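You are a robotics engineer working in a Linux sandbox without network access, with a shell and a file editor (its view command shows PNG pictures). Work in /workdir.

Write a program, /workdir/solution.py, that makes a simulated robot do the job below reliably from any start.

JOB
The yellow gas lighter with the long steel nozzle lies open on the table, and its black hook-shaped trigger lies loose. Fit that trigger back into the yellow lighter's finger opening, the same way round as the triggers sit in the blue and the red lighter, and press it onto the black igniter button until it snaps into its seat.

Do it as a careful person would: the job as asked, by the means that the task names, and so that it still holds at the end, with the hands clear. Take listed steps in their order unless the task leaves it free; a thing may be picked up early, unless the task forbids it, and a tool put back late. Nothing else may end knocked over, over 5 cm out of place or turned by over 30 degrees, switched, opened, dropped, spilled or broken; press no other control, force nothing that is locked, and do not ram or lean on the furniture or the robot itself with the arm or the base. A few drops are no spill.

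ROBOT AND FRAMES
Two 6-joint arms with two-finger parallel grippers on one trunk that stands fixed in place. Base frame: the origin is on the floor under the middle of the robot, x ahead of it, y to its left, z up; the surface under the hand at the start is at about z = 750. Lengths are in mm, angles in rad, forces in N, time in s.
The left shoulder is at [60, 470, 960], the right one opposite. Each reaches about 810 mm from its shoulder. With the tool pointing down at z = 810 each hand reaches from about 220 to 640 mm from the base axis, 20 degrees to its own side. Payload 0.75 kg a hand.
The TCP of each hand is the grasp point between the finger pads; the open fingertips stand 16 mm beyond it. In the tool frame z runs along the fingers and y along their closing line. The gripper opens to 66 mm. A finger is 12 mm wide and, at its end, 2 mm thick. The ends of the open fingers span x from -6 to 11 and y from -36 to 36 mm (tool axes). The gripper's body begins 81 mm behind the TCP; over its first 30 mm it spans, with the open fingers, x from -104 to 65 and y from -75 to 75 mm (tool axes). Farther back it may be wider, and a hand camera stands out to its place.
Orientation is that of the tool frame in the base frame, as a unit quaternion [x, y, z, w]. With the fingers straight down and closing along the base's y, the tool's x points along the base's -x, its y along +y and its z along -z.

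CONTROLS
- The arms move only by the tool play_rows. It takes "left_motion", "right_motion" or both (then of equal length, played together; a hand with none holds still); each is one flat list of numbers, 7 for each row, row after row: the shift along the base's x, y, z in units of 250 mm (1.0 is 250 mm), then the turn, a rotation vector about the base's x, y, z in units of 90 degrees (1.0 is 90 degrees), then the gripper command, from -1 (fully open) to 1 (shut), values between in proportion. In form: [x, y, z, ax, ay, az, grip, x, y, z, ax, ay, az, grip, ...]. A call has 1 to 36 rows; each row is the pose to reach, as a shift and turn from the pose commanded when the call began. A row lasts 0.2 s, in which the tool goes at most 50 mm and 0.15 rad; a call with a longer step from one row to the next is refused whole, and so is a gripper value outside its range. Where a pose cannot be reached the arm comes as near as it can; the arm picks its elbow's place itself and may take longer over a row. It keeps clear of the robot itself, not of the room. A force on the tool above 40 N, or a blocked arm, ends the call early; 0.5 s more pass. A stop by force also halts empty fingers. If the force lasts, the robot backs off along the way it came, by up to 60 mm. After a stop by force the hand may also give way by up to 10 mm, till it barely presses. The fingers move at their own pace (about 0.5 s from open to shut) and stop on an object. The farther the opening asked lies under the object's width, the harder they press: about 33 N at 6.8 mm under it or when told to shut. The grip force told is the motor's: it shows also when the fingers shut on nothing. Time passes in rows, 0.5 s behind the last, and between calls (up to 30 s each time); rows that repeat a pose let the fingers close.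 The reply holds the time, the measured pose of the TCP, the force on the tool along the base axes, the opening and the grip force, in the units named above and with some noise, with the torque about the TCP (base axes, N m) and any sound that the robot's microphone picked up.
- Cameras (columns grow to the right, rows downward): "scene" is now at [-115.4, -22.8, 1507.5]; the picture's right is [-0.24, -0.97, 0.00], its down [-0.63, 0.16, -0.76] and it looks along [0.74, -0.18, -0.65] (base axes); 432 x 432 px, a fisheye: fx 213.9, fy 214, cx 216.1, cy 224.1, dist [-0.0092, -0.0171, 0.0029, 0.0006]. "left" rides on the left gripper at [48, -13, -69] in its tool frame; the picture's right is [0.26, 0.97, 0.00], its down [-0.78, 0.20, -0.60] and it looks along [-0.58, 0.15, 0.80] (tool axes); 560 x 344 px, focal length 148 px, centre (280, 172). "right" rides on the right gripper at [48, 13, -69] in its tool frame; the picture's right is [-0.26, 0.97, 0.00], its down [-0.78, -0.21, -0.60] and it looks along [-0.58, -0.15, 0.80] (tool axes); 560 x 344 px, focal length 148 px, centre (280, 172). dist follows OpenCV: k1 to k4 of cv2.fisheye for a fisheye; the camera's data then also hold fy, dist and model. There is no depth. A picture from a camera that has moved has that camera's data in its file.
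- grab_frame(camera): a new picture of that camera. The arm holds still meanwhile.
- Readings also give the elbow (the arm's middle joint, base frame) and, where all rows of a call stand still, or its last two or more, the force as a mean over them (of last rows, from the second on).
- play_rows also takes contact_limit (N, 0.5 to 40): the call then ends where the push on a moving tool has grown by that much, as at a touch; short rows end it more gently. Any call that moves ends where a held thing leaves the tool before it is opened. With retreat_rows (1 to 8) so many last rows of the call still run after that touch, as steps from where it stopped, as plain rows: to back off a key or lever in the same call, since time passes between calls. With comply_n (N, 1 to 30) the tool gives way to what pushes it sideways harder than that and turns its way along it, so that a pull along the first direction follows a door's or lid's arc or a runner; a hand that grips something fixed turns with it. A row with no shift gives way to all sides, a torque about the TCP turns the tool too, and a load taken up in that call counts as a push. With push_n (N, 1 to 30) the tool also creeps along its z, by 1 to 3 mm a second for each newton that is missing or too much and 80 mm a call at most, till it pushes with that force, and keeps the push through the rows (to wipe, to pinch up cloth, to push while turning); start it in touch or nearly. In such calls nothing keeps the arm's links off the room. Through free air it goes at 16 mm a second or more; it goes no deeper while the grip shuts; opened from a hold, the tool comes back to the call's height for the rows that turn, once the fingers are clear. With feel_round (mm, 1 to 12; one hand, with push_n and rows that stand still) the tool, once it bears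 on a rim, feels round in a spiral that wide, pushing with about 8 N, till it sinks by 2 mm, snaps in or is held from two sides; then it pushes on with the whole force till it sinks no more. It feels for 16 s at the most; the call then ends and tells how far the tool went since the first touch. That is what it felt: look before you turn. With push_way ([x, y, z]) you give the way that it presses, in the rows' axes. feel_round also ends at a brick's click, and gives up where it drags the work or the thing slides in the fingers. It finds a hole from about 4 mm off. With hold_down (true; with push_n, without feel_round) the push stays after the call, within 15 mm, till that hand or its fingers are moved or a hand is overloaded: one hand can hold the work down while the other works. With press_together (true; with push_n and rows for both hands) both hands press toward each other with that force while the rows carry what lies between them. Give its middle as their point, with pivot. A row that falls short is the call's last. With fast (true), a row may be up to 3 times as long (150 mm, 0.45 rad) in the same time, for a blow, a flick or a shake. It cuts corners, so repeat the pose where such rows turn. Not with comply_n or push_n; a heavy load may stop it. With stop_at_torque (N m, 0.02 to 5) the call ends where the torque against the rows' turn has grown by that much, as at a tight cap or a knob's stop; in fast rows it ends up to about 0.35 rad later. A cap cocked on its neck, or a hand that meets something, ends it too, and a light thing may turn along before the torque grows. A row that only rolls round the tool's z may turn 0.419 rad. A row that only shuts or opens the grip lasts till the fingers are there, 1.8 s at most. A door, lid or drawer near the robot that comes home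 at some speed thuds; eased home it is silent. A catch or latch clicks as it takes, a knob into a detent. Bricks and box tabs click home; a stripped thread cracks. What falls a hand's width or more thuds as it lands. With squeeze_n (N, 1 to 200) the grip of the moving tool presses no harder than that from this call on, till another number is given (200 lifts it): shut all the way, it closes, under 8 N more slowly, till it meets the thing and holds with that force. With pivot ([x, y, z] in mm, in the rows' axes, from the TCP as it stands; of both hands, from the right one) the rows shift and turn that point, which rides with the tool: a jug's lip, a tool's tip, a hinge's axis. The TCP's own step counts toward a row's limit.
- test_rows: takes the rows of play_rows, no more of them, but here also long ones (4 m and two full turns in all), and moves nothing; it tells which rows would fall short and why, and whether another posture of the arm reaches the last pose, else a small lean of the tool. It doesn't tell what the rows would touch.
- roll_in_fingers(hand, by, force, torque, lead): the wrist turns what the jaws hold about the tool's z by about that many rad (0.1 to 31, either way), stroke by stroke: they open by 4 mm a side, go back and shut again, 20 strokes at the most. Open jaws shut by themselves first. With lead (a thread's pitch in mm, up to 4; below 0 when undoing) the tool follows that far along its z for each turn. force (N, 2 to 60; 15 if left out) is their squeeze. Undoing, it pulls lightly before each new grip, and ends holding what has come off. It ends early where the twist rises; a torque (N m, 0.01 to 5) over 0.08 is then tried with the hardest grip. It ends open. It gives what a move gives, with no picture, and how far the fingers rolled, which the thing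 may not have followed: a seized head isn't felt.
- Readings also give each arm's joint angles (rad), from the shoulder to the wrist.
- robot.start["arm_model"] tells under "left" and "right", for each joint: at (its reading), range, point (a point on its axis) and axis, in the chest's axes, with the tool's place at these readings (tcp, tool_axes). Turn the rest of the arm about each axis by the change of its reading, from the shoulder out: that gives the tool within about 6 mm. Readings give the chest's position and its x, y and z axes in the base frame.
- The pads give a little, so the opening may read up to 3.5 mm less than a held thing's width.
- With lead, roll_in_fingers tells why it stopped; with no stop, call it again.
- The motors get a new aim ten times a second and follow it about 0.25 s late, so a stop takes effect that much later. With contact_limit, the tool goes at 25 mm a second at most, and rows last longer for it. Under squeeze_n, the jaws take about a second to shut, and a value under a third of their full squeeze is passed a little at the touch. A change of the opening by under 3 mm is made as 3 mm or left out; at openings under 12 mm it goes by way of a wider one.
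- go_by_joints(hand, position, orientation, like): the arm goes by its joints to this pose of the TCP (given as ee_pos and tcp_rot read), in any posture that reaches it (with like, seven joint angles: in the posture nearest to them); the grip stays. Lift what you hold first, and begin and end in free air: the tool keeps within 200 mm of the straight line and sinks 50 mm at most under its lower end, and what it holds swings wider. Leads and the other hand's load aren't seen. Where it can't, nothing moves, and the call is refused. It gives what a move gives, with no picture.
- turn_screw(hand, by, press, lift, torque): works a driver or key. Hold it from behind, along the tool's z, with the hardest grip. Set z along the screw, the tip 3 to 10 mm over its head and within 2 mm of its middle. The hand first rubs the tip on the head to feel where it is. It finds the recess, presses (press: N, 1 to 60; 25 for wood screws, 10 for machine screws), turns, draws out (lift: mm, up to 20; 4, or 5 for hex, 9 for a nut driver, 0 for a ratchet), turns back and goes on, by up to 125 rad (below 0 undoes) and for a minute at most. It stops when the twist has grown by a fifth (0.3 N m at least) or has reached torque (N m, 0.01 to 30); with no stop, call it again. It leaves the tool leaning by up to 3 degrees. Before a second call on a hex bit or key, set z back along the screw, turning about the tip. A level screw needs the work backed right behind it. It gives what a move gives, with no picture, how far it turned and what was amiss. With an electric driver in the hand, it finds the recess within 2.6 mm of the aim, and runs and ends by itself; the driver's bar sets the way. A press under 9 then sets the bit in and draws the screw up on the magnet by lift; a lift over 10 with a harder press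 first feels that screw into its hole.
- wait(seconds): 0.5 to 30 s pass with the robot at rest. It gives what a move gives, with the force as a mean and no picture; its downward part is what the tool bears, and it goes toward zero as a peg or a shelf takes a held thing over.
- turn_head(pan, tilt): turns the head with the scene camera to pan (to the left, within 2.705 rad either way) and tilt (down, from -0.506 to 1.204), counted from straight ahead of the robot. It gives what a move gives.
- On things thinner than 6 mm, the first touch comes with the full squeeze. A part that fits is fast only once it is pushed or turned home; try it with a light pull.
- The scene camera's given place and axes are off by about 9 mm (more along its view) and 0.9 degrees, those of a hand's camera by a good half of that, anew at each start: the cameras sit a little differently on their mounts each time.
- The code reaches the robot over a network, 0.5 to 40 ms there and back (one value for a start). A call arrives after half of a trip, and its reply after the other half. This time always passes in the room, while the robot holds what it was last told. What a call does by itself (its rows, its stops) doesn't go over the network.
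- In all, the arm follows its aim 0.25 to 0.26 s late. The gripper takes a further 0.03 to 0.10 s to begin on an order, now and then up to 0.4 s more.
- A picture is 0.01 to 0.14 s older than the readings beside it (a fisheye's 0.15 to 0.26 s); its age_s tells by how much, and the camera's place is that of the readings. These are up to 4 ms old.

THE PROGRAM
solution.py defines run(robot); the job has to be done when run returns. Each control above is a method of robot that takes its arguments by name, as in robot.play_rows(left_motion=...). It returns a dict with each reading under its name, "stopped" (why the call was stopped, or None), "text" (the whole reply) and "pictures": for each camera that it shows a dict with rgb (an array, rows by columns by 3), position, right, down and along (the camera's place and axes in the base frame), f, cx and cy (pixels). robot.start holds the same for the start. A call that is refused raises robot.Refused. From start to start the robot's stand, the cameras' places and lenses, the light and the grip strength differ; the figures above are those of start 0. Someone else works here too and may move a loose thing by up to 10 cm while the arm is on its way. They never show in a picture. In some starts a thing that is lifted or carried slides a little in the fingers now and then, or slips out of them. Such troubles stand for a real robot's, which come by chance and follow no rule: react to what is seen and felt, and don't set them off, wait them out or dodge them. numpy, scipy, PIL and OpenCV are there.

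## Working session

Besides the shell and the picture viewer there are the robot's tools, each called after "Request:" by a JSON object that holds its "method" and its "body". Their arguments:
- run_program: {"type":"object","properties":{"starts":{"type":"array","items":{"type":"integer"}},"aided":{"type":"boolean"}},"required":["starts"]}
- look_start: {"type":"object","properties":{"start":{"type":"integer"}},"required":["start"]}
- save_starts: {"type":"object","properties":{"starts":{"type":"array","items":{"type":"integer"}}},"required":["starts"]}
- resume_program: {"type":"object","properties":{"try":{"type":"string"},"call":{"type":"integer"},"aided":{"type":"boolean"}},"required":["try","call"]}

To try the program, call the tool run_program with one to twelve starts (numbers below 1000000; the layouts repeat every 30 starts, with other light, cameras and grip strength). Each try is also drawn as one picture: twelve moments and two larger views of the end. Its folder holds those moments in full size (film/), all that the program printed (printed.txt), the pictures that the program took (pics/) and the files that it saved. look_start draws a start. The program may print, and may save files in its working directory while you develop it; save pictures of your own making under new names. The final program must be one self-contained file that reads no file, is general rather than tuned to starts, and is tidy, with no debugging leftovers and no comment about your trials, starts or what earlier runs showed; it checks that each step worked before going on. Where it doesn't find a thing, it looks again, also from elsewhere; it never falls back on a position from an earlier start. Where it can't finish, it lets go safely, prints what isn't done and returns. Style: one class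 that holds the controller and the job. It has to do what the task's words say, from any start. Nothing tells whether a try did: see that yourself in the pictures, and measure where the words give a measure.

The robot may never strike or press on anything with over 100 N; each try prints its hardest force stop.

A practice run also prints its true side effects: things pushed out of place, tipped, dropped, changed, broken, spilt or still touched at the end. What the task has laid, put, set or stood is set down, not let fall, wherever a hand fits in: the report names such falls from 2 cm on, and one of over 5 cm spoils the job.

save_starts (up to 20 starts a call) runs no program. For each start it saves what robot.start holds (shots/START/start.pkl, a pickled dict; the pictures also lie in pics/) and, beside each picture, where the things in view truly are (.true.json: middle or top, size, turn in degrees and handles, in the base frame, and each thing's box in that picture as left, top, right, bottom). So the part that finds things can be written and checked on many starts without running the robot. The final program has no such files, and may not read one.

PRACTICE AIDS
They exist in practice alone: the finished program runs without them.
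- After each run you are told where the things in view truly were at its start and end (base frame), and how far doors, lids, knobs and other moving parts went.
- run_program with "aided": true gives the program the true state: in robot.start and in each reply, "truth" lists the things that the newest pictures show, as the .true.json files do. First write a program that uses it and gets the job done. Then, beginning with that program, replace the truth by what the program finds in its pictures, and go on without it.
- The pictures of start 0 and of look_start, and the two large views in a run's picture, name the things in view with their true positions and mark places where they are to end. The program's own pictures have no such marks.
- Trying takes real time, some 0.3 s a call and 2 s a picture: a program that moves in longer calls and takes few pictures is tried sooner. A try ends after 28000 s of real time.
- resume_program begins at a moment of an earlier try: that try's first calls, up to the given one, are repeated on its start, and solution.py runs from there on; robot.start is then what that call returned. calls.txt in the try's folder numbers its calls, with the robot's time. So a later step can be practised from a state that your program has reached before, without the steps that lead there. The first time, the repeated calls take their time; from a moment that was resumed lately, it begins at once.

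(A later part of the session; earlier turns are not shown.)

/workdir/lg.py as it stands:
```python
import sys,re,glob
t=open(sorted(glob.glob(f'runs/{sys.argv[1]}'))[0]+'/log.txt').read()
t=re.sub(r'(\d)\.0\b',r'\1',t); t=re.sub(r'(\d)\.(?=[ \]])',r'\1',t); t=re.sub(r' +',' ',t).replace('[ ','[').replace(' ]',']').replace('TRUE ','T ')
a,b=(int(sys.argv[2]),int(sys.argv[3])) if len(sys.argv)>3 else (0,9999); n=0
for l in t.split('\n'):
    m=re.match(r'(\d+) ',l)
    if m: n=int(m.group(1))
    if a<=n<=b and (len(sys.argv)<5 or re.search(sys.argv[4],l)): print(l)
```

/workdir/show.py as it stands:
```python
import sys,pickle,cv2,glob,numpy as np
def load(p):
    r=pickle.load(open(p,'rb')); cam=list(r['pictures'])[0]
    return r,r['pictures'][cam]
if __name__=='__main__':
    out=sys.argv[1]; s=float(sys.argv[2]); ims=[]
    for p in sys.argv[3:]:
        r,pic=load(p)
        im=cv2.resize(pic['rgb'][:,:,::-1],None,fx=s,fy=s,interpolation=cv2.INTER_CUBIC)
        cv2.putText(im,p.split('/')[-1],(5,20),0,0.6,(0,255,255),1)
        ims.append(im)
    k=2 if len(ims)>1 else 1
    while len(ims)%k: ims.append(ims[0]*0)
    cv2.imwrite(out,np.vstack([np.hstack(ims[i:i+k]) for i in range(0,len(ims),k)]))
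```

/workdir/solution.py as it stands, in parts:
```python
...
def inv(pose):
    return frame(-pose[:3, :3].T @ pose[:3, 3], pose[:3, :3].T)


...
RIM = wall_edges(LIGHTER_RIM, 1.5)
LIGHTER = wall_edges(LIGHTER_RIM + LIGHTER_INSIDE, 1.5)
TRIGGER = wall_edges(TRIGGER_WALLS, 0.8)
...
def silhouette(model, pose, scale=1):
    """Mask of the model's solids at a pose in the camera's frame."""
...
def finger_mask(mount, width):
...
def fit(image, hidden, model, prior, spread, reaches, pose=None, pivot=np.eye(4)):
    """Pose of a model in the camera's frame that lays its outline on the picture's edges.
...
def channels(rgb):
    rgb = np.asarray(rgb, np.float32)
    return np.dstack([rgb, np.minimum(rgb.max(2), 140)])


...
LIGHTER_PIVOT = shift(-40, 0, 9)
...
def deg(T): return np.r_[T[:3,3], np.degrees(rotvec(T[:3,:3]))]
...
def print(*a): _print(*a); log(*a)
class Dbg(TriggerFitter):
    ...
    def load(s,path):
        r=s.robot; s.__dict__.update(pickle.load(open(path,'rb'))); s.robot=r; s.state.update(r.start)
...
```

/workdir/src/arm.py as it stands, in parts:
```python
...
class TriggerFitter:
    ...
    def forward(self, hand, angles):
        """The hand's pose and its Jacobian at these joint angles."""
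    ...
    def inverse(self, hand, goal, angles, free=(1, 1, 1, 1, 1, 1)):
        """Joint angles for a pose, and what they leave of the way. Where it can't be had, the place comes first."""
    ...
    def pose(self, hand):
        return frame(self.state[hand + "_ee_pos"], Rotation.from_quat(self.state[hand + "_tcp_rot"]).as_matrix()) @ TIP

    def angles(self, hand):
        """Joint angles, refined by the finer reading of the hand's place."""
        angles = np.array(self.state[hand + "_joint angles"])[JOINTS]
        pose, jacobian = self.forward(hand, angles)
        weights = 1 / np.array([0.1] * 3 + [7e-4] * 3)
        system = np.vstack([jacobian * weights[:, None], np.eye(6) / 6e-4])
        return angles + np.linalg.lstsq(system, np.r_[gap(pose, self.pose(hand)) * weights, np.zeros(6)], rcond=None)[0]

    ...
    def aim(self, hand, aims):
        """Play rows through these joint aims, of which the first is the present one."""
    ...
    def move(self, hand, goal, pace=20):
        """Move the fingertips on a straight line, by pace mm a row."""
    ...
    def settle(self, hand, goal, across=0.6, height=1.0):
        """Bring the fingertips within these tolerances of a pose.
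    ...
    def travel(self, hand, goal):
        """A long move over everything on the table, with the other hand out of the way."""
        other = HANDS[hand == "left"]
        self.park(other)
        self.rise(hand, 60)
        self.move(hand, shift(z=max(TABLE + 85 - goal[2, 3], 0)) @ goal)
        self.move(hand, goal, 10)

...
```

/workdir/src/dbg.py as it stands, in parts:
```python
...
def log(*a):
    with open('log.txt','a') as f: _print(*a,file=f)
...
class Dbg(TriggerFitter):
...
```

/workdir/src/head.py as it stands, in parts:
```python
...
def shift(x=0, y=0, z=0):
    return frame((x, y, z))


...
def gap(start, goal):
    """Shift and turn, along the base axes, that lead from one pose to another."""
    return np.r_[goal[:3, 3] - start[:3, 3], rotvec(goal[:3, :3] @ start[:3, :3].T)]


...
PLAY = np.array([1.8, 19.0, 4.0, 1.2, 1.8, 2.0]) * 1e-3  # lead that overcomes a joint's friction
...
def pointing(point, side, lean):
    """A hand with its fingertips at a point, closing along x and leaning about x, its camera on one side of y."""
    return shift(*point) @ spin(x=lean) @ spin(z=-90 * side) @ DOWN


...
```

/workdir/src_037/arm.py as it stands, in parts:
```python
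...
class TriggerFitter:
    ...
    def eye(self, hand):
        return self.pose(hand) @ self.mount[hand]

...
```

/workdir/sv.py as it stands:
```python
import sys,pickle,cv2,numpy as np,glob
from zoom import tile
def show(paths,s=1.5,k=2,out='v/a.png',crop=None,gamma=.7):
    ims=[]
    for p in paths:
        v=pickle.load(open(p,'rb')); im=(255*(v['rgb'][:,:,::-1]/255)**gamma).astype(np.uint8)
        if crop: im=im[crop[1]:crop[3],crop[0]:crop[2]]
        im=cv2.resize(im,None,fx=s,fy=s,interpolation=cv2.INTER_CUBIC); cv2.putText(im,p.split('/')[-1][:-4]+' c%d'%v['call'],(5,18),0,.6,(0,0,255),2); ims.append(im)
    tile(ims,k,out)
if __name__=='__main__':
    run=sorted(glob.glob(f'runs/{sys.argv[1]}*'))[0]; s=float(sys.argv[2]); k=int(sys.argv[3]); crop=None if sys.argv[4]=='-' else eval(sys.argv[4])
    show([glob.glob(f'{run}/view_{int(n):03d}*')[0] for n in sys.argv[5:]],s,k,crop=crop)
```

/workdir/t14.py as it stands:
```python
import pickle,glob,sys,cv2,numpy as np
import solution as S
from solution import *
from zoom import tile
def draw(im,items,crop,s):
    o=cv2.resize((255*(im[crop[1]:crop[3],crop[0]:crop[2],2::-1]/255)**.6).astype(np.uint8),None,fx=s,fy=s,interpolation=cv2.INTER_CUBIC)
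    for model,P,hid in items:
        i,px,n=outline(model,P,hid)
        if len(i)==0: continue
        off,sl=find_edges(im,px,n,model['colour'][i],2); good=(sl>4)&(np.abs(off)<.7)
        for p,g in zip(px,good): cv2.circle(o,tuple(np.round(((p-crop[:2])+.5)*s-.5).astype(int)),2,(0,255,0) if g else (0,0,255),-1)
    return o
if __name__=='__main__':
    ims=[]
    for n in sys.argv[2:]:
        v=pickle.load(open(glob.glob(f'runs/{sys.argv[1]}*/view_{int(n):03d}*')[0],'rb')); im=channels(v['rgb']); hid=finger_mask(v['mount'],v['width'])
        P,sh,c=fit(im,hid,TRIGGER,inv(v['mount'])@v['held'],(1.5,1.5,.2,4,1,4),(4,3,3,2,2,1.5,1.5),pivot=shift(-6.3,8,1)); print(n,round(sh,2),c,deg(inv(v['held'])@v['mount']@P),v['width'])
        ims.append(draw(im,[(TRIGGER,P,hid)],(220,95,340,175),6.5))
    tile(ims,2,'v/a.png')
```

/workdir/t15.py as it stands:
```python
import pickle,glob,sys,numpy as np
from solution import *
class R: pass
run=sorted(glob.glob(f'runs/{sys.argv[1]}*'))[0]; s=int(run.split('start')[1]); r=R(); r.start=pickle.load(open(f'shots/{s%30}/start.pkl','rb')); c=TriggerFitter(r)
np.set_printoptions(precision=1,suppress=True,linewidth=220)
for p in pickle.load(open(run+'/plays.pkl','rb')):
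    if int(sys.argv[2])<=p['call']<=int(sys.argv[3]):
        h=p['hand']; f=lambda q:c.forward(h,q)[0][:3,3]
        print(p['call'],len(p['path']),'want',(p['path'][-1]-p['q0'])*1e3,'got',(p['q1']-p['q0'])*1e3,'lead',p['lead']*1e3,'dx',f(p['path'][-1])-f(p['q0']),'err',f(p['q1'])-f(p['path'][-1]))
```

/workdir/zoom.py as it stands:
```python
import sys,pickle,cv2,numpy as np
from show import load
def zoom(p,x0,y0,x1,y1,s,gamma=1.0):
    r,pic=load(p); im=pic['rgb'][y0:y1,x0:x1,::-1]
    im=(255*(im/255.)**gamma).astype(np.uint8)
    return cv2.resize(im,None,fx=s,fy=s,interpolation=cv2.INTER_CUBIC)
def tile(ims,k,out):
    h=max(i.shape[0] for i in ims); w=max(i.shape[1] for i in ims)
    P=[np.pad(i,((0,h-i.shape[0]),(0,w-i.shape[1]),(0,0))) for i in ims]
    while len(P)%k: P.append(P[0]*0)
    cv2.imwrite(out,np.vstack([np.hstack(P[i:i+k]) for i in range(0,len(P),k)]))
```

```bash
cd /workdir; for s in 2 4 5 6; do echo == $s; python3 lg.py 044_start$s 0 130 'held|seat|choose|HEARD|Setback|press' | cut -c1-150 | head -22; done
```

```text
== 2
5 choose left side -1 lean -10 [0, 0]
33 v10 held [0.4 0.3 -1 1.2 0.8 0.1] w 11.7 seat [92.7 -85.8 -3.3 -3.5 2.1 19.4]
35 v11 held [0.4 0.4 -1.2 0.9 1.1 0.3] w 11.7 seat [91.2 -81.4 7.6 -2.3 2.8 18.9]
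37 v12 held [0.4 1.2 -1.2 0.4 0.6 0.9] w 11.3 seat [2.5 -3.7 33.3 -0.3 0.6 -0.6]
40 v13 held [0.4 1.2 -1.2 -0.8 0.6 0.6] w 11.3 seat [-0.2 -0.2 18.2 0.4 -1.4 0.5]
44 v14 held [0.5 1.2 -1.4 -0.2 0.3 0.4] w 11.3 seat [0.3 0.5 10.4 -1.6 -1.6 0.8]
53 v15 held [0.4 1.3 -1.3 -1.2 0.3 0.3] w 11.3 seat [0.5 0.1 7.5 -0.5 -2.7 0.8]
55 v16 held [0.4 1.3 -1.3 -1.3 0.4 0.3] w 11.3 seat [0.4 -0.4 4.3 -1.3 -2.5 0.4]
57 choose left side 1 lean 0 [0]
KEPT press after call 62
63 v18 seat None
Setback: the trigger doesn't lie on its seat
67 choose left side -1 lean 0 [0, 0]
Setback: the trigger is no longer where it was
86 choose left side -1 lean 0 [0, 0]
Setback: the trigger is no longer where it was
101 choose left side -1 lean 0 [0, 0]
Setback: the trigger is no longer where it was
116 choose left side -1 lean 0 [0, 0]
Setback: the trigger is no longer where it was
== 4
5 choose left side -1 lean 0 [0, 0]
31 v10 held [0.5 0.9 -1 3.5 -0.3 0.8] w 11.5 seat [96.4 -83.2 -4.9 -4.5 1.2 19.2]
33 v11 held [0.6 1 -1.2 3.4 -0.8 0.6] w 11.5 seat [95.7 -81.5 15.1 -4.2 1.9 19.1]
35 v12 held [0.6 1.1 -1.4 3.3 -1.1 0.4] w 11.5 seat [2.1 -1.7 30.9 -0.8 0.6 -0.1]
38 v13 held [0.6 1.1 -1.5 2.8 -0.9 0.5] w 11.5 seat [-1.2 -0.3 18 -0.7 -1.6 -0.3]
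42 v14 held [0.6 1.1 -1.7 2.6 -1 0.6] w 11.5 seat [0.1 0 9.1 0.2 -0.1 0.1]
52 v15 held [0.6 1.4 -2 3.6 -1.3 1.5] w 11.5 seat [-0.5 -0.1 6.9 -1.6 -0.1 -0.8]
55 v16 held [0.7 2.6 -2.9 11.9 -2.8 3.1] w 11.8 seat [0.2 -1.1 5.1 -10.1 0.3 -1.8]
57 choose left side 1 lean 0 [0]
KEPT press after call 62
63 v18 seat [-0.9 -0.8 0.7 1.5 14.3 2.9]
 call 82 HEARD snap STOPPED None
86 v22 seat [-0.5 0.1 1.6 2.8 0.7 2.7]
The trigger has snapped into its seat.
l-1/0 l+1/0 seat[-0.9 -0.8 14.3 2.9] snap@82 press16/28N seat[-0.5 0.1 0.7 2.7]
== 5
4 choose right side -1 lean 0 [0, 1]
Setback: the trigger isn't held as it should be
53 choose right side -1 lean 0 [0, 0]
87 v20 held [0.8 0.8 -0.8 1.2 0.5 1.4] w 11.7 seat [93.4 -83.2 -3.7 -2.2 -3.1 19.2]
89 v21 held [0.8 0.8 -0.8 1.3 0.7 1.4] w 11.7 seat [92.5 -82.9 18.6 -2.2 -3.2 19.5]
91 v22 held [0.8 0.4 -0.3 -1.7 0.5 0.4] w 11.7 seat [2.4 -0 21.9 2.5 -0.5 1.1]
93 v23 held [0.8 0.4 -0.2 -2.5 0.4 1.1] w 11.7 seat [-1.2 -0.8 17 0.7 0.1 -0.8]
95 v24 held [0.7 0.3 0 -3.3 0.1 0.6] w 11.7 seat [-0.4 0.8 9.2 0.9 0.1 0.3]
105 v25 held [0.8 0.9 -0.8 2.6 0.4 1.3] w 11.7 seat [0.5 -1.4 6.1 -6 -0.2 -0.9]
108 v26 held [0.9 1.5 -1.3 8.2 -0.8 2.5] w 11.7 seat [-0.2 -0.8 4.3 -5.7 0.8 -1.1]
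110 choose right side 1 lean 0 [0]
KEPT press after call 115
116 v28 seat [0.4 -0.7 1 -1.7 2.8 -0.3]
== 6
5 choose left side -1 lean -5 [1, 0]
35 v10 held [0.6 0.4 -0.4 2 0.2 0.4] w 11.9 seat [96 -80.9 -4.4 -3.8 -1 18.3]
37 v11 held [0.5 0.5 -0.7 2.1 0.3 0.5] w 11.9 seat [94.7 -78.6 14.7 -3.4 -0.8 18.2]
39 v12 held [0.6 0.2 -0.2 -1.6 0.6 0.9] w 11.9 seat [0.4 -0 29.7 3 0.1 -0.4]
44 v13 held [0.6 0.2 -0.2 -1.7 0.7 0.6] w 11.9 seat [0.3 1.6 18 -0.5 -1.4 0.7]
49 v14 held [0.7 0.1 -0.4 -1.5 0.8 0.9] w 11.9 seat [0.1 0.3 11.7 -1.1 -1.6 -0.6]
51 v15 held [0.5 0.2 -0.5 -1.5 1.5 0.7] w 11.9 seat [0.5 0.1 7.6 -1.8 -3 0.6]
54 v16 held [0.6 1.5 -1.7 9.2 -0.9 3.2] w 11.9 seat [0.2 -1.3 5.9 -12.3 -0.5 -2.4]
56 choose left side 1 lean 0 [0]
KEPT press after call 61
62 v18 seat [0.7 -0.3 1.3 3.5 10.8 3.3]
 call 82 HEARD snap STOPPED None
86 v22 seat [-0.1 -0.2 1.1 2.2 0 1.9]
The trigger has snapped into its seat.
l-1/-5 l+1/0 seat[0.7 -0.3 10.8 3.3] snap@82 press16/27N seat[-0.1 -0.2 0 1.9]
```

```bash
cd /workdir; cat src/x31.py; cat src/x32.py; rm -f v/a.png; python3 sv.py 044_start7 2.4 2 '(120,40,440,240)' 14 15 28 29
```

```text
SIDE={holding:-1,pressing:1}
class X(Dbg):
    def see_lighter(s,v): return TriggerFitter.see_lighter(s,v)
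    def see_held(s,h): return TriggerFitter.see_held(s,h)
    def settle(s,h,goal,*a):
        n=s.calls; TriggerFitter.settle(s,h,goal,*a); print('[s%d]'%(s.calls-n),end=' ')
    def st(s,h,tag=''):
        v=s.look(h); s.see_lighter(v); f=fit_trigger(*v,s.lighter@s.seat,(2,2,1.5,10,10,5),.3)
        if f: s.seat=inv(s.lighter)@f[0]
        print(s.calls,'v%d'%s.n,tag,deg(s.seat),'hand',(inv(s.lighter)@s.pose(h))[:3,3],'F',s.lighter[:3,:3].T@s.force(h),s.tru())
def run(robot):
    c=X(robot); c.load('/workdir/runs/039_startSTART/state_insert.pkl'); h='HAND'; c.calls=0
    c.seat=S=shift(*SEATXY,9)@spin(z=YAW)
    goal=lambda z:c.lighter@S@shift(z=z)@inv(c.held)
    c.move(h,goal(22),10)
    for z,tol in ((18,(2,3)),(10,(1,2)),(7,(.6,1.5)),(3.5,(.7,1))):
        c.see_lighter(c.see_held(h)); c.settle(h,goal(z),*tol)
    c.see_lighter(c.see_held(h)); c.seat=inv(c.lighter)@c.pose(h)@c.held; c.st(h,'held')
    c.grip(h,21); c.held=None; c.st(h,'open'); c.move(h,shift(z=20)@c.pose(h),5); c.grip(h,40); c.st(h,'up')
    st=pointing((0,0,0),1,0); c.travel(h,c.lighter@shift(-33,-9,50)@st); c.st(h,'over'); c.grip(h,0); c.settle(h,c.lighter@shift(-33,-9,30)@st,2,3); c.st(h); c.keep('over')
    for z,tol in ((22,(1,2)),(18,(.6,1.5))): c.settle(h,c.lighter@shift(*PRESS,z)@st,*tol); c.st(h)
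    up=c.lighter[:3,2]; c.touch(h,-up,12); c.st(h,'touch'); n=0
    while not c.snapped and n<14 and c.force(h)@up<33: TriggerFitter.nudge(c,h,-3*up); n+=1; c.st(h)
    TriggerFitter.nudge(c,h,3*n*up); c.move(h,shift(z=20)@c.pose(h),5); c.grip(h,40); c.st(h,'end')
SIDE={holding:-1,pressing:1}
class X(Dbg):
    def see_lighter(s,v): return TriggerFitter.see_lighter(s,v)
    def settle(s,h,goal,*a):
        n=s.calls; TriggerFitter.settle(s,h,goal,*a); print('[s%d]'%(s.calls-n),end=' ')
    def st(s,h,tag=''):
        v=s.look(h); s.see_lighter(v)
        print(s.calls,tag,'hand',(inv(s.lighter)@s.pose(h))[:3,3],'read',s.pose(h)[:3,3],'F',s.lighter[:3,:3].T@s.force(h),s.tru())
def run(robot):
    c=X(robot); c.load('/workdir/runs/042_start0/state_over.pkl'); h='left'; c.calls=0
    st=pointing((0,0,0),1,0)
    for z,tol in ((22,(1,2)),(18,(.6,1.5))): c.settle(h,c.lighter@shift(*PRESS,z)@st,*tol); c.st(h)
    up=c.lighter[:3,2]; n=0
    try:
        while not c.snapped and n<20 and c.force(h)@up<33: TriggerFitter.bear(c,h,-up,3); n+=1; c.st(h)
        TriggerFitter.bear(c,h,-up,-3*(n-2)); c.st(h,'eased')
    except Setback: c.st(h)
    c.move(h,shift(z=20)@c.pose(h),5); c.grip(h,40); c.st(h,'end')
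```

View /workdir/v/a.png

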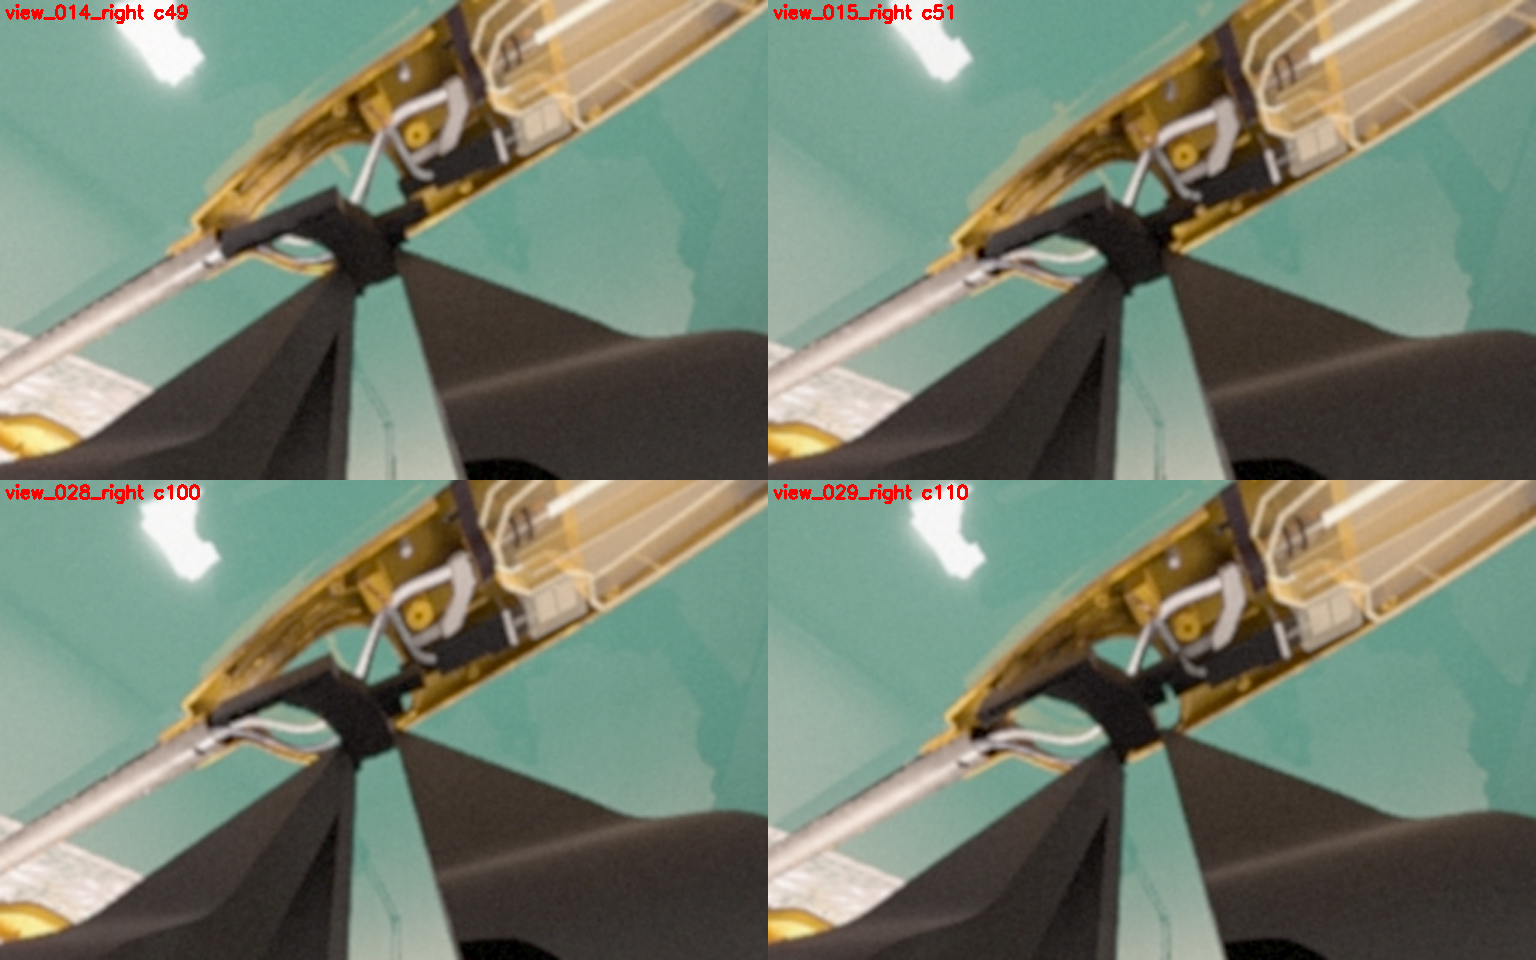

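```bash
cd /workdir; cat > t16.py <<'E'
import pickle,glob,sys,cv2,numpy as np
from solution import *
from t14 import draw
from zoom import tile
ims=[]
for a in sys.argv[1:]:
    run,n=a.split(':')
    v=pickle.load(open(glob.glob(f'runs/{run}/view_{int(n):03d}*')[0],'rb')); im=channels(v['rgb']); hid=finger_mask(v['mount'],v['width']); eye=v['pose']@v['mount']
    if v['held'] is not None: hid=hid|cv2.dilate(silhouette(TRIGGER,inv(v['mount'])@v['held']),np.ones((5,5)))
    prior=inv(eye)@v['lighter']
    P,s1,c1=fit(im,hid,RIM,prior,(10,10,4,.5,.5,5),(10,7,5,4),pivot=LIGHTER_PIVOT)
    P,s,c=fit(im,hid,LIGHTER,prior,(10,10,10,2.3,2.3,4),(4,3,2,2,1.5),P,LIGHTER_PIVOT)
    print(a,round(s1,2),round(s,2),c,deg(inv(v['lighter']@LIGHTER_PIVOT)@eye@P@LIGHTER_PIVOT))
    ims.append(draw(im,[(LIGHTER,P,hid)],(80,0,520,240),1.8))
tile(ims,2,'v/a.png')
E
rm -f v/a.png; python3 t16.py 044_start7:14 044_start7:15 044_start7:28 044_start4:15
```

```text
044_start7:14 0.83 0.78 207 [-1.9 -0.2  0.5 -0.7 -1.7 -0.8]
044_start7:15 0.68 0.65 162 [ 0.  -0.1 -0.  -0.1 -0.2 -0.4]
044_start7:28 0.86 0.83 209 [ 0.2 -0.1 -0.3 -0.3  0.1  0. ]
044_start4:15 0.93 0.92 258 [-0.5 -0.2 -0.2 -0.1 -0.1 -0.2]
```

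View /workdir/v/a.png

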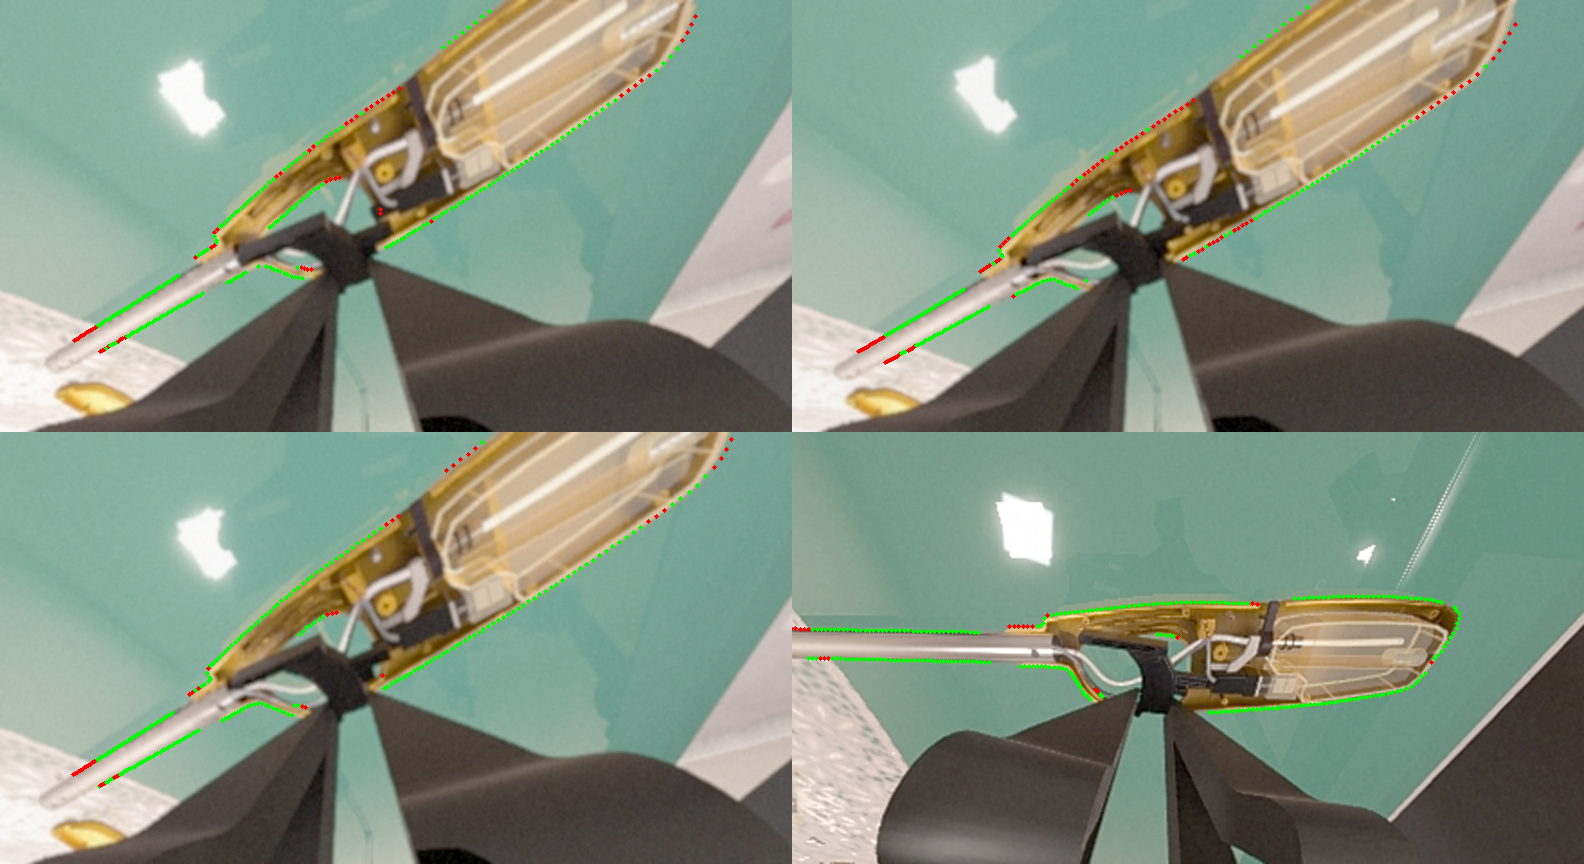

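```bash
cd /workdir; cat > src/x40.py <<'E'
def run(robot):
    c=Dbg(robot); rng=np.random.default_rng(1); out=[]
    for h,P,lean in (('right',(345,58),15),('left',(295,115),0),('left',(345,115),-10)):
        G=pointing((P[0],P[1],800),-1,lean); c.travel(h,G); c.settle(h,G,2,2)
        for name,lift,sh,rows in (('e6',6,0,1),('e12',12,0,1),('e12r3',12,0,3),('s12',12,1,1),('s12r3',12,1,3)):
            c.move(h,shift(z=15)@G); c.move(h,G,6)
            q=c.angles(h); lead=c.lead[h].copy(); cmd=q+lead; tgt=q.copy(); res=[]; qs=[]
            free=(1,sh,1,1,1,1)
            for k in range(9):
                T=shift(*rng.uniform(-1.5,1.5,3))@c.forward(h,q)[0]
                new,_=c.inverse(h,T,q,free)
                if sh:
                    up,_=c.inverse(h,shift(z=lift)@T,new); up=up+(0.012,0,0,0,0,0.02); d=up-new; up=up+np.sign(d)*PLAY; land=new-np.sign(d)*PLAY
                else:
                    up,_=c.inverse(h,shift(z=lift)@T,new+(0.002*lift,0,0,0,0,0.02),(0,0,1,1,1,0)); land=new.copy(); up[1]=land[1]=q[1]+0.4*lead[1]
                c.aim(h,[cmd,up,up]+list(np.linspace(up,land,rows+1)[1:])); cmd=land
                if k: res.append(gap(T,c.pose(h))[:3]); qs.append((c.angles(h)-new)*1e3)
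            c.lead[h]=cmd-c.angles(h)
            log(h,lean,name,'mean',np.mean(res,0),'sd',np.std(res,0),'max',np.abs(res-np.mean(res,0)).max(0),'q mean',np.mean(qs,0),'sd',np.std(qs,0))
E
./mk.sh head.py arm.py job.py dbg.py x40.py
```

```text
(no output)
```

Request:
{"method": "run_program", "body": {"starts": [7,5], "aided": true}}

```text
start 7: the program ran to its end; ended at 284 s after 182 calls; force stops 0; side effects: none; picture: runs/045_start7/film.png
truly, at the start (base frame, mm): lighter trigger middle [435.0, -37.0, 754.0], turned -90.0 degrees; ignition wire middle [355.0, 58.0, 761.0]; gas hose middle [348.0, 55.0, 756.0]; gas lighter middle [381.0, 55.0, 757.0], turned 0.0 degrees; yellow lighter gas lever middle [316.0, 51.0, 761.0], slid to -0.0 (shut 0.0, open 4.0); yellow lighter flame lever middle [307.0, 38.0, 759.0], turned to 0.0 degrees (shut -14.0, open 14.0); lighter cover middle [575.0, -293.0, 764.0], turned 3.0 degrees; small screwdriver middle [625.0, -57.0, 758.0], turned 51.0 degrees; gas lighter middle [631.0, -290.0, 757.0], turned 3.0 degrees; lighter trigger middle [598.0, -289.0, 759.0], turned -90.0 degrees; lighter cover middle [598.0, 134.0, 755.0], turned 58.0 degrees; lighter cover middle [585.0, -367.0, 764.0], turned -4.0 degrees; lighter collar middle [647.0, -296.0, 759.0], turned 5.0 degrees; tape roll middle [622.0, 295.0, 763.0], turned -70.0 degrees; lighter trigger middle [608.0, -365.0, 759.0], turned -90.0 degrees; gas lighter middle [641.0, -370.0, 757.0], turned -4.0 degrees
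truly, at the end (base frame, mm): ignition wire middle [355.0, 58.0, 761.0]; gas hose middle [348.0, 55.0, 756.0]; gas lighter middle [381.0, 55.0, 757.0], turned 0.0 degrees; yellow lighter gas lever middle [316.0, 51.0, 761.0], slid to -0.0 (shut 0.0, open 4.0); yellow lighter flame lever middle [307.0, 38.0, 759.0], turned to 0.0 degrees (shut -14.0, open 14.0); lighter trigger middle [435.0, -37.0, 754.0], turned -90.0 degrees; lighter cover middle [598.0, 134.0, 755.0], turned 58.0 degrees; lace mat middle [650.0, 50.0, 750.0], its own corners [[526.0, 223.0, 750.0], [526.0, -123.0, 750.0], [774.0, -124.0, 750.0], [774.0, 223.0, 750.0]], 100% lying open; tape roll middle [622.0, 295.0, 763.0], turned -70.0 degrees; small screwdriver middle [625.0, -57.0, 758.0], turned 51.0 degrees; lighter cover middle [575.0, -293.0, 764.0], turned 3.0 degrees; lighter cover middle [585.0, -367.0, 764.0], turned -4.0 degrees; gas lighter middle [631.0, -290.0, 757.0], turned 3.0 degrees; gas lighter middle [641.0, -370.0, 757.0], turned -4.0 degrees; candle snuffer middle [536.0, -567.0, 766.0], turned -78.0 degrees; tape tile middle [685.0, 375.0, 751.0], turned -82.0 degrees
truly, parts that move: yellow lighter gas lever slides from 0 (shut) to 4 (open) mm: -0 at the start, -0 to -0 on the way, -0 at the end; yellow lighter flame lever turns from -14 (shut) to 14 (open) degrees: 0 at the start, 0 to 0 on the way, 0 at the end

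start 5: the program ran to its end; ended at 289 s after 186 calls; force stops 0; side effects: none; picture: runs/045_start5/film.png
truly, at the start (base frame, mm): yellow lighter igniter button middle [327.0, 11.0, 759.0], slid to -0.0 (shut 0.0, open 4.0); lighter trigger middle [435.0, -87.0, 754.0], turned -90.0 degrees; ignition wire middle [355.0, 8.0, 761.0]; yellow lighter gas lever middle [316.0, 1.0, 761.0], slid to -0.0 (shut 0.0, open 4.0); gas hose middle [348.0, 5.0, 756.0]; gas lighter middle [381.0, 5.0, 757.0], turned 0.0 degrees; small screwdriver middle [625.0, -107.0, 758.0], turned 51.0 degrees; lighter cover middle [575.0, -343.0, 764.0], turned 3.0 degrees; lighter trigger middle [598.0, -339.0, 759.0], turned -90.0 degrees; gas lighter middle [631.0, -340.0, 757.0], turned 3.0 degrees; lighter cover middle [598.0, 84.0, 755.0], turned 58.0 degrees; lighter cover middle [585.0, -417.0, 764.0], turned -4.0 degrees; lighter collar middle [690.0, -116.0, 759.0], turned -174.0 degrees; lighter collar middle [646.0, -346.0, 759.0], turned 5.0 degrees; lighter trigger middle [608.0, -415.0, 759.0], turned -90.0 degrees; gas lighter middle [641.0, -420.0, 757.0], turned -4.0 degrees
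truly, at the end (base frame, mm): yellow lighter igniter button middle [327.0, 11.0, 759.0], slid to -0.0 (shut 0.0, open 4.0); ignition wire middle [355.0, 8.0, 761.0]; gas hose middle [348.0, 5.0, 756.0]; gas lighter middle [381.0, 5.0, 757.0], turned 0.0 degrees; yellow lighter gas lever middle [316.0, 1.0, 761.0], slid to -0.0 (shut 0.0, open 4.0); yellow lighter flame lever middle [307.0, -12.0, 759.0], turned to 0.0 degrees (shut -14.0, open 14.0); lighter trigger middle [435.0, -87.0, 754.0], turned -90.0 degrees; lighter cover middle [598.0, 84.0, 755.0], turned 58.0 degrees; tape roll middle [622.0, 245.0, 763.0], turned -70.0 degrees; lace mat middle [650.0, 0.0, 750.0], its own corners [[526.0, 173.0, 750.0], [526.0, -173.0, 750.0], [774.0, -174.0, 750.0], [774.0, 173.0, 750.0]], 100% lying open; lighter cover middle [575.0, -343.0, 764.0], turned 3.0 degrees; lighter cover middle [585.0, -417.0, 764.0], turned -4.0 degrees; gas lighter middle [631.0, -340.0, 757.0], turned 3.0 degrees; small screwdriver middle [625.0, -107.0, 758.0], turned 51.0 degrees; lighter trigger middle [598.0, -339.0, 759.0], turned -90.0 degrees; gas lighter middle [641.0, -420.0, 757.0], turned -4.0 degrees
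truly, parts that move: yellow lighter igniter button slides from 0 (shut) to 4 (open) mm: -0 at the start, -0 to -0 on the way, -0 at the end; yellow lighter gas lever slides from 0 (shut) to 4 (open) mm: -0 at the start, -0 to -0 on the way, -0 at the end; yellow lighter flame lever turns from -14 (shut) to 14 (open) degrees: 0 at the start, 0 to 0 on the way, 0 at the end
```

```bash
cd /workdir; for s in 7 5; do python3 lg.py 045_start$s; done
```

```text
6 settle 2 [-0.7 -0.4 0.6] [-1.1 0.7 0.3]
right 15 e6 mean [0.5 1.8 2.9] sd [0.4 0.5 1] max [0.9 1 2] q mean [2.6 -3.1 -3.3 -5.5 -2 4.8] sd [0.7 1.2 4 1.2 3.9 1.6]
right 15 e12 mean [0.1 1.1 2.7] sd [0.5 1.2 1.8] max [0.8 2 2.9] q mean [0.7 -0.5 -7.7 0.1 6.3 -2.1] sd [0.7 0.3 5.9 1.9 3.7 2.3]
right 15 e12r3 mean [-1 -0.4 -1.2] sd [0.4 0.4 1] max [0.6 0.9 1.7] q mean [2.4 0.3 3 -4.2 -1 4.7] sd [0.8 0.2 3.4 2 3.5 2.2]
right 15 s12 mean [-0.6 -0.7 -0.7] sd [0.5 0.7 1.7] max [1 0.9 3.8] q mean [0.1 -2.9 8.2 0.8 -5.5 -5.9] sd [1 4.3 3.9 1 3.2 3]
right 15 s12r3 mean [0.7 0.7 3.6] sd [0.8 0.7 2] max [1.7 1.3 3.5] q mean [0.1 -10.9 10.6 -0.5 -11.8 2.1] sd [1.2 4.2 5.4 0.8 4 2.6]
69 settle 2 [-0.9 0.9 -1.4] [1.5 1 -0.2]
left 0 e6 mean [0.7 -1.7 1.4] sd [0.3 0.6 0.6] max [0.4 1.4 1.2] q mean [2.5 0.8 -7.1 -3.9 4.3 0.4] sd [1.2 0.3 2.2 2.3 2.3 1.9]
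left 0 e12 mean [0.5 -1.6 0.6] sd [0.7 0.9 1.1] max [1.3 1.3 1.7] q mean [2.8 0.5 -3.4 -3.9 -1.4 8.5] sd [1.7 0.2 4.4 2.6 4 3.1]
left 0 e12r3 mean [0.3 -0.7 0.8] sd [0.4 0.5 0.6] max [0.7 1 1.1] q mean [4.9 1.5 -5.8 -11.8 6.3 7.4] sd [0.8 0.3 2.4 1.5 3.5 1.9]
left 0 s12 mean [0.7 -0.2 1.2] sd [0.7 0.7 0.8] max [1.5 1.2 1.6] q mean [-3.1 -5.9 5.6 5.2 -8.4 -6.5] sd [2.1 2.4 2.7 1.4 2.3 3.4]
left 0 s12r3 mean [-1.1 0.4 -1.4] sd [0.3 0.5 0.4] max [0.5 0.9 0.7] q mean [3.3 -0.9 7.6 -4.1 -9.1 2.9] sd [1.3 2.2 2.9 2 3 3.9]
127 settle 0 [0.7 -1.6 1.2] [-0.4 0.2 -0.1]
left -10 e6 mean [0.7 0.3 0.4] sd [0.4 0.5 0.6] max [0.7 1.2 0.8] q mean [0.4 0.8 -3.9 -6.6 5.3 4.9] sd [0.8 0.5 2.4 2.1 2.3 2.2]
left -10 e12 mean [1.7 -3.5 1.9] sd [0.6 0.6 0.6] max [1.1 1.3 1.3] q mean [5.4 0.5 -7.9 -8.1 -4.3 9.4] sd [1.3 0.3 2.2 3.6 1.7 3]
left -10 e12r3 mean [0.9 -0.6 1.3] sd [0.4 0.5 0.6] max [0.7 0.9 0.9] q mean [0.5 0.8 -7.4 -4.5 8 7.1] sd [1.4 0.6 2.4 3 2.2 2.7]
left -10 s12 mean [1.1 1.5 1.4] sd [1.1 0.4 0.6] max [2 0.6 1] q mean [-3.9 -4.4 2.3 -0.4 1 -2.6] sd [2.6 2.3 2.4 3.3 1.8 4.4]
left -10 s12r3 mean [-0.5 0.6 -1.1] sd [0.4 0.5 0.5] max [0.6 0.8 1] q mean [1.4 1.7 1.1 -4.4 0.1 3.5] sd [1.2 2.3 3.7 2.5 3.6 2.8]

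9 settle 4 [-1 -0.2 -1.4] [-0.8 0.5 0.2]
right 15 e6 mean [2.7 1.5 3.6] sd [0.8 1.2 2.3] max [1.2 1.9 3.4] q mean [-0.2 -1.2 -9.8 -7.9 2.3 9.2] sd [0.9 0.6 6.8 1.1 3.7 2.7]
right 15 e12 mean [-1.9 1.3 1.1] sd [0.9 1.4 2.3] max [1.1 2.9 4.9] q mean [5.6 1.6 -8.1 -6.6 8.8 11.1] sd [1.7 0.3 8 2.1 5.7 3.8]
right 15 e12r3 mean [1 -0.3 -0.4] sd [0.5 0.8 1.3] max [0.8 1.2 2.6] q mean [-0.7 0.4 0.8 -3 -2.8 -1.7] sd [1.3 0.2 4.5 2.3 3.9 3.5]
right 15 s12 mean [-0.1 1 1.1] sd [1.2 0.7 0.9] max [2.5 1.3 2] q mean [-1 -3.4 4.3 7.3 -7.2 -8.7] sd [1.8 3.2 5.6 1.8 2.8 2.6]
right 15 s12r3 mean [0.4 -0.8 -1.7] sd [1 0.4 0.7] max [1.4 0.7 1.4] q mean [-0.9 2.1 1.4 -1.1 -1.4 4.4] sd [1.4 2.3 4.8 1.9 3.9 2.4]
71 settle 1 [0.4 0.9 -1.4] [1 0.5 0.2]
left 0 e6 mean [2.2 -1.4 1.2] sd [0.7 0.9 0.6] max [1.4 1.4 1.4] q mean [0.8 0.7 -6.5 -8.3 0.6 11] sd [1.1 0.5 2.6 2.8 3.2 1.9]
left 0 e12 mean [-0.7 -1.6 0.9] sd [0.5 0.8 0.6] max [1.1 1.3 1] q mean [5.6 1.1 -5.6 -5.2 5.1 7.2] sd [1.7 0.5 3 3.3 3.6 4.1]
left 0 e12r3 mean [0 -2.5 1.4] sd [0.9 0.4 1] max [1.9 0.9 1.7] q mean [4.1 1.1 -7.9 -2.1 4.2 3.8] sd [1.8 0.4 3.7 2.1 3.9 3.1]
left 0 s12 mean [-0.6 -2 -0.6] sd [1 1.3 1.2] max [1.9 2.2 1.7] q mean [5.4 4.6 -5.6 -3.9 0.5 10.4] sd [2 3.6 5.6 1.8 3.8 3.3]
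left 0 s12r3 mean [0.4 0 0.1] sd [1.2 0.7 0.6] max [2.1 1.2 1.2] q mean [-0.8 -0.3 0.2 -0.2 -1.1 -0.6] sd [3.2 1.6 3.1 1.9 2.2 4.2]
131 settle 2 [0.1 -0.3 0.4] [0.1 0 0.1]
left -10 e6 mean [0.6 -0.7 0.6] sd [1.2 1 1.1] max [1.8 1.9 2] q mean [1.6 1.2 -5.1 -5 4 8.1] sd [2.2 0.4 3.9 2 3.1 3.8]
left -10 e12 mean [3.2 -3.7 2.8] sd [1.1 1 1.1] max [1.8 1.7 2.3] q mean [0.2 1.1 -12.5 0.3 -0.5 -2.6] sd [1.6 0.2 4.5 2.8 3.6 3.2]
left -10 e12r3 mean [0.5 -0.8 0.4] sd [0.8 0.5 1] max [1.7 1.2 2.3] q mean [0.9 0.2 -2 -2 -1.1 0.1] sd [2.1 0.3 3.7 2.9 4.5 3.9]
left -10 s12 mean [0.2 -1.8 1] sd [0.7 1.2 2] max [1.7 2.5 3.3] q mean [0.6 3.6 -10.6 3.7 10.6 -1.3] sd [1.9 5.9 5.7 1.5 6.5 4.1]
left -10 s12r3 mean [0.8 0.7 -0.7] sd [0.5 0.6 0.5] max [0.9 1.4 0.8] q mean [-1.8 1.7 -0.2 -0.9 -0.9 0.2] sd [1.4 1.3 2.6 1.1 3.5 2.6]
```

```bash
cd /workdir; python3 lg.py 044_start4 42 64 'lighter|seat' | sed 's/lighter \[[^]]*\]//' | cut -c1-150; echo; python3 lg.py 044_start6 49 63 'lighter|seat' | sed 's/lighter \[[^]]*\]//'| cut -c1-150; echo;  python3 lg.py 044_start5 95 117 'lighter|seat' | sed 's/lighter \[[^]]*\]//'| cut -c1-150; echo; python3 lg.py 044_start2 50 64 'lighter|seat' | sed 's/lighter \[[^]]*\]//'| cut -c1-150; python3 t15.py 044_start2 54 58; rm -f v/a.png; python3 - <<'E'
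import sv,glob
g=lambda r,n:glob.glob(f'runs/{r}/view_{n:03d}*')[0]
sv.show([g('044_start6',15),g('044_start6',16),g('044_start6',18),g('044_start2',15),g('044_start2',16),g('044_start2',18)],3.4,3,crop=(205,70,355,190),gamma=.55)
E
```

```text
42 v14 held [0.6 1.1 -1.7 2.6 -1 0.6] w 11.5 seat [0.1 0 9.1 0.2 -0.1 0.1]
42 v14  moved 0.6 T rel [-32 2 13] yaw -8 tilt 4 [764, 775] L [331, 105] 0
52 v15 held [0.6 1.4 -2 3.6 -1.3 1.5] w 11.5 seat [-0.5 -0.1 6.9 -1.6 -0.1 -0.8]
52 v15  moved 0.6 T rel [-32 1 10] yaw -9 tilt 2 [762, 772] L [331, 105] 0
55 v16 held [0.7 2.6 -2.9 11.9 -2.8 3.1] w 11.8 seat [0.2 -1.1 5.1 -10.1 0.3 -1.8]
55 v16  moved 0.3 T rel [-32 1 8] yaw -9 tilt 8 [759, 771] L [331, 105] 0
62 v17  moved 4.8 T rel [-32 1 3] yaw -6 tilt 13 [751, 770] L [331, 105] 0
63 v18  moved 0.2 T rel [-32 1 3] yaw -6 tilt 13 [751, 770] L [331, 105] 0
63 v18 seat [-0.9 -0.8 0.7 1.5 14.3 2.9]

49 v14 held [0.7 0.1 -0.4 -1.5 0.8 0.9] w 11.9 seat [0.1 0.3 11.7 -1.1 -1.6 -0.6]
49 v14  moved 0.4 T rel [-31 1 14] yaw -8 tilt 2 [766, 776] L [381, 105] 0
51 v15 held [0.5 0.2 -0.5 -1.5 1.5 0.7] w 11.9 seat [0.5 0.1 7.6 -1.8 -3 0.6]
51 v15  moved 2.3 T rel [-31 1 9] yaw -7 tilt 3 [761, 771] L [381, 105] 0
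54 v16 held [0.6 1.5 -1.7 9.2 -0.9 3.2] w 11.9 seat [0.2 -1.3 5.9 -12.3 -0.5 -2.4]
54 v16  moved 2.3 T rel [-32 1 5] yaw -10 tilt 14 [754, 770] L [381, 105] 0
61 v17  moved 5.1 T rel [-31 0.5 3] yaw -5 tilt 12 [751, 769] L [378, 107] 1
62 v18  moved 0.1 T rel [-31 0.5 3] yaw -5 tilt 12 [751, 769] L [378, 107] 1
62 v18 seat [0.7 -0.3 1.3 3.5 10.8 3.3]

95 v24 held [0.7 0.3 0 -3.3 0.1 0.6] w 11.7 seat [-0.4 0.8 9.2 0.9 0.1 0.3]
95 v24  moved 0.2 T rel [-31 3 10] yaw -8 tilt 3 [762, 772] L [381, 5] 0
105 v25 held [0.8 0.9 -0.8 2.6 0.4 1.3] w 11.7 seat [0.5 -1.4 6.1 -6 -0.2 -0.9]
105 v25  moved 2.2 T rel [-29 3 7] yaw -9 tilt 7 [758, 770] L [380, 3] 0
108 v26 held [0.9 1.5 -1.3 8.2 -0.8 2.5] w 11.7 seat [-0.2 -0.8 4.3 -5.7 0.8 -1.1]
108 v26  moved 0.5 T rel [-31 3 5] yaw -8 tilt 8 [755, 769] L [380, 2] 0
115 v27  moved 0.7 T rel [-31 2 2] yaw -8 tilt 4 [753, 765] L [380, 2] 0
116 v28  moved 0.3 T rel [-31 2 2] yaw -8 tilt 4 [753, 765] L [380, 2] 0
116 v28 seat [0.4 -0.7 1 -1.7 2.8 -0.3]

53 v15 held [0.4 1.3 -1.3 -1.2 0.3 0.3] w 11.3 seat [0.5 0.1 7.5 -0.5 -2.7 0.8]
53 v15  moved 0.9 T rel [-30 2 9] yaw -7 tilt 2 [761, 771] L [380, 105] 0
55 v16 held [0.4 1.3 -1.3 -1.3 0.4 0.3] w 11.3 seat [0.4 -0.4 4.3 -1.3 -2.5 0.4]
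55 v16  moved 0.4 T rel [-31 1 6] yaw -7 tilt 2 [758, 768] L [380, 105] 0
62 v17  moved 4.4 T rel [-31 7 6] yaw 19 tilt 4 [757, 768] L [380, 105] 0
63 v18  moved 0.2 T rel [-31 7 6] yaw 19 tilt 4 [757, 768] L [380, 105] 0
63 v18 seat None
Setback: the trigger doesn't lie on its seat
54 3 want [ -8.1   0.   21.9  44.3 -31.2 -48.8] got [ -8.    0.   20.8  45.1 -31.8 -49.2] lead [-1.8  6.6  4.   1.2 -1.8 -2. ] dx [-1.5  0.3 -3.5] err [ 0.3 -0.5  0.3]
57 3 want [  0.2 -55.   -7.  -21.7  60.   27.9] got [ -1.  -49.7 -12.4 -23.2  61.4  26.7] lead [-1.8  6.6  4.   0.4 -1.2 -1.6] dx [ 0.1 -0.  24.5] err [ 1.2 -0.2 -1.1]
58 3 want [  0.8 -56.  -11.4 -19.6  63.3  27.9] got [ -0.1 -52.5 -21.7 -20.2  72.   29.7] lead [  0.5 -19.   -1.2  -0.4   0.5   2. ] dx [-0.2  0.  26.1] err [ 1.4 -1.1  1. ]
```

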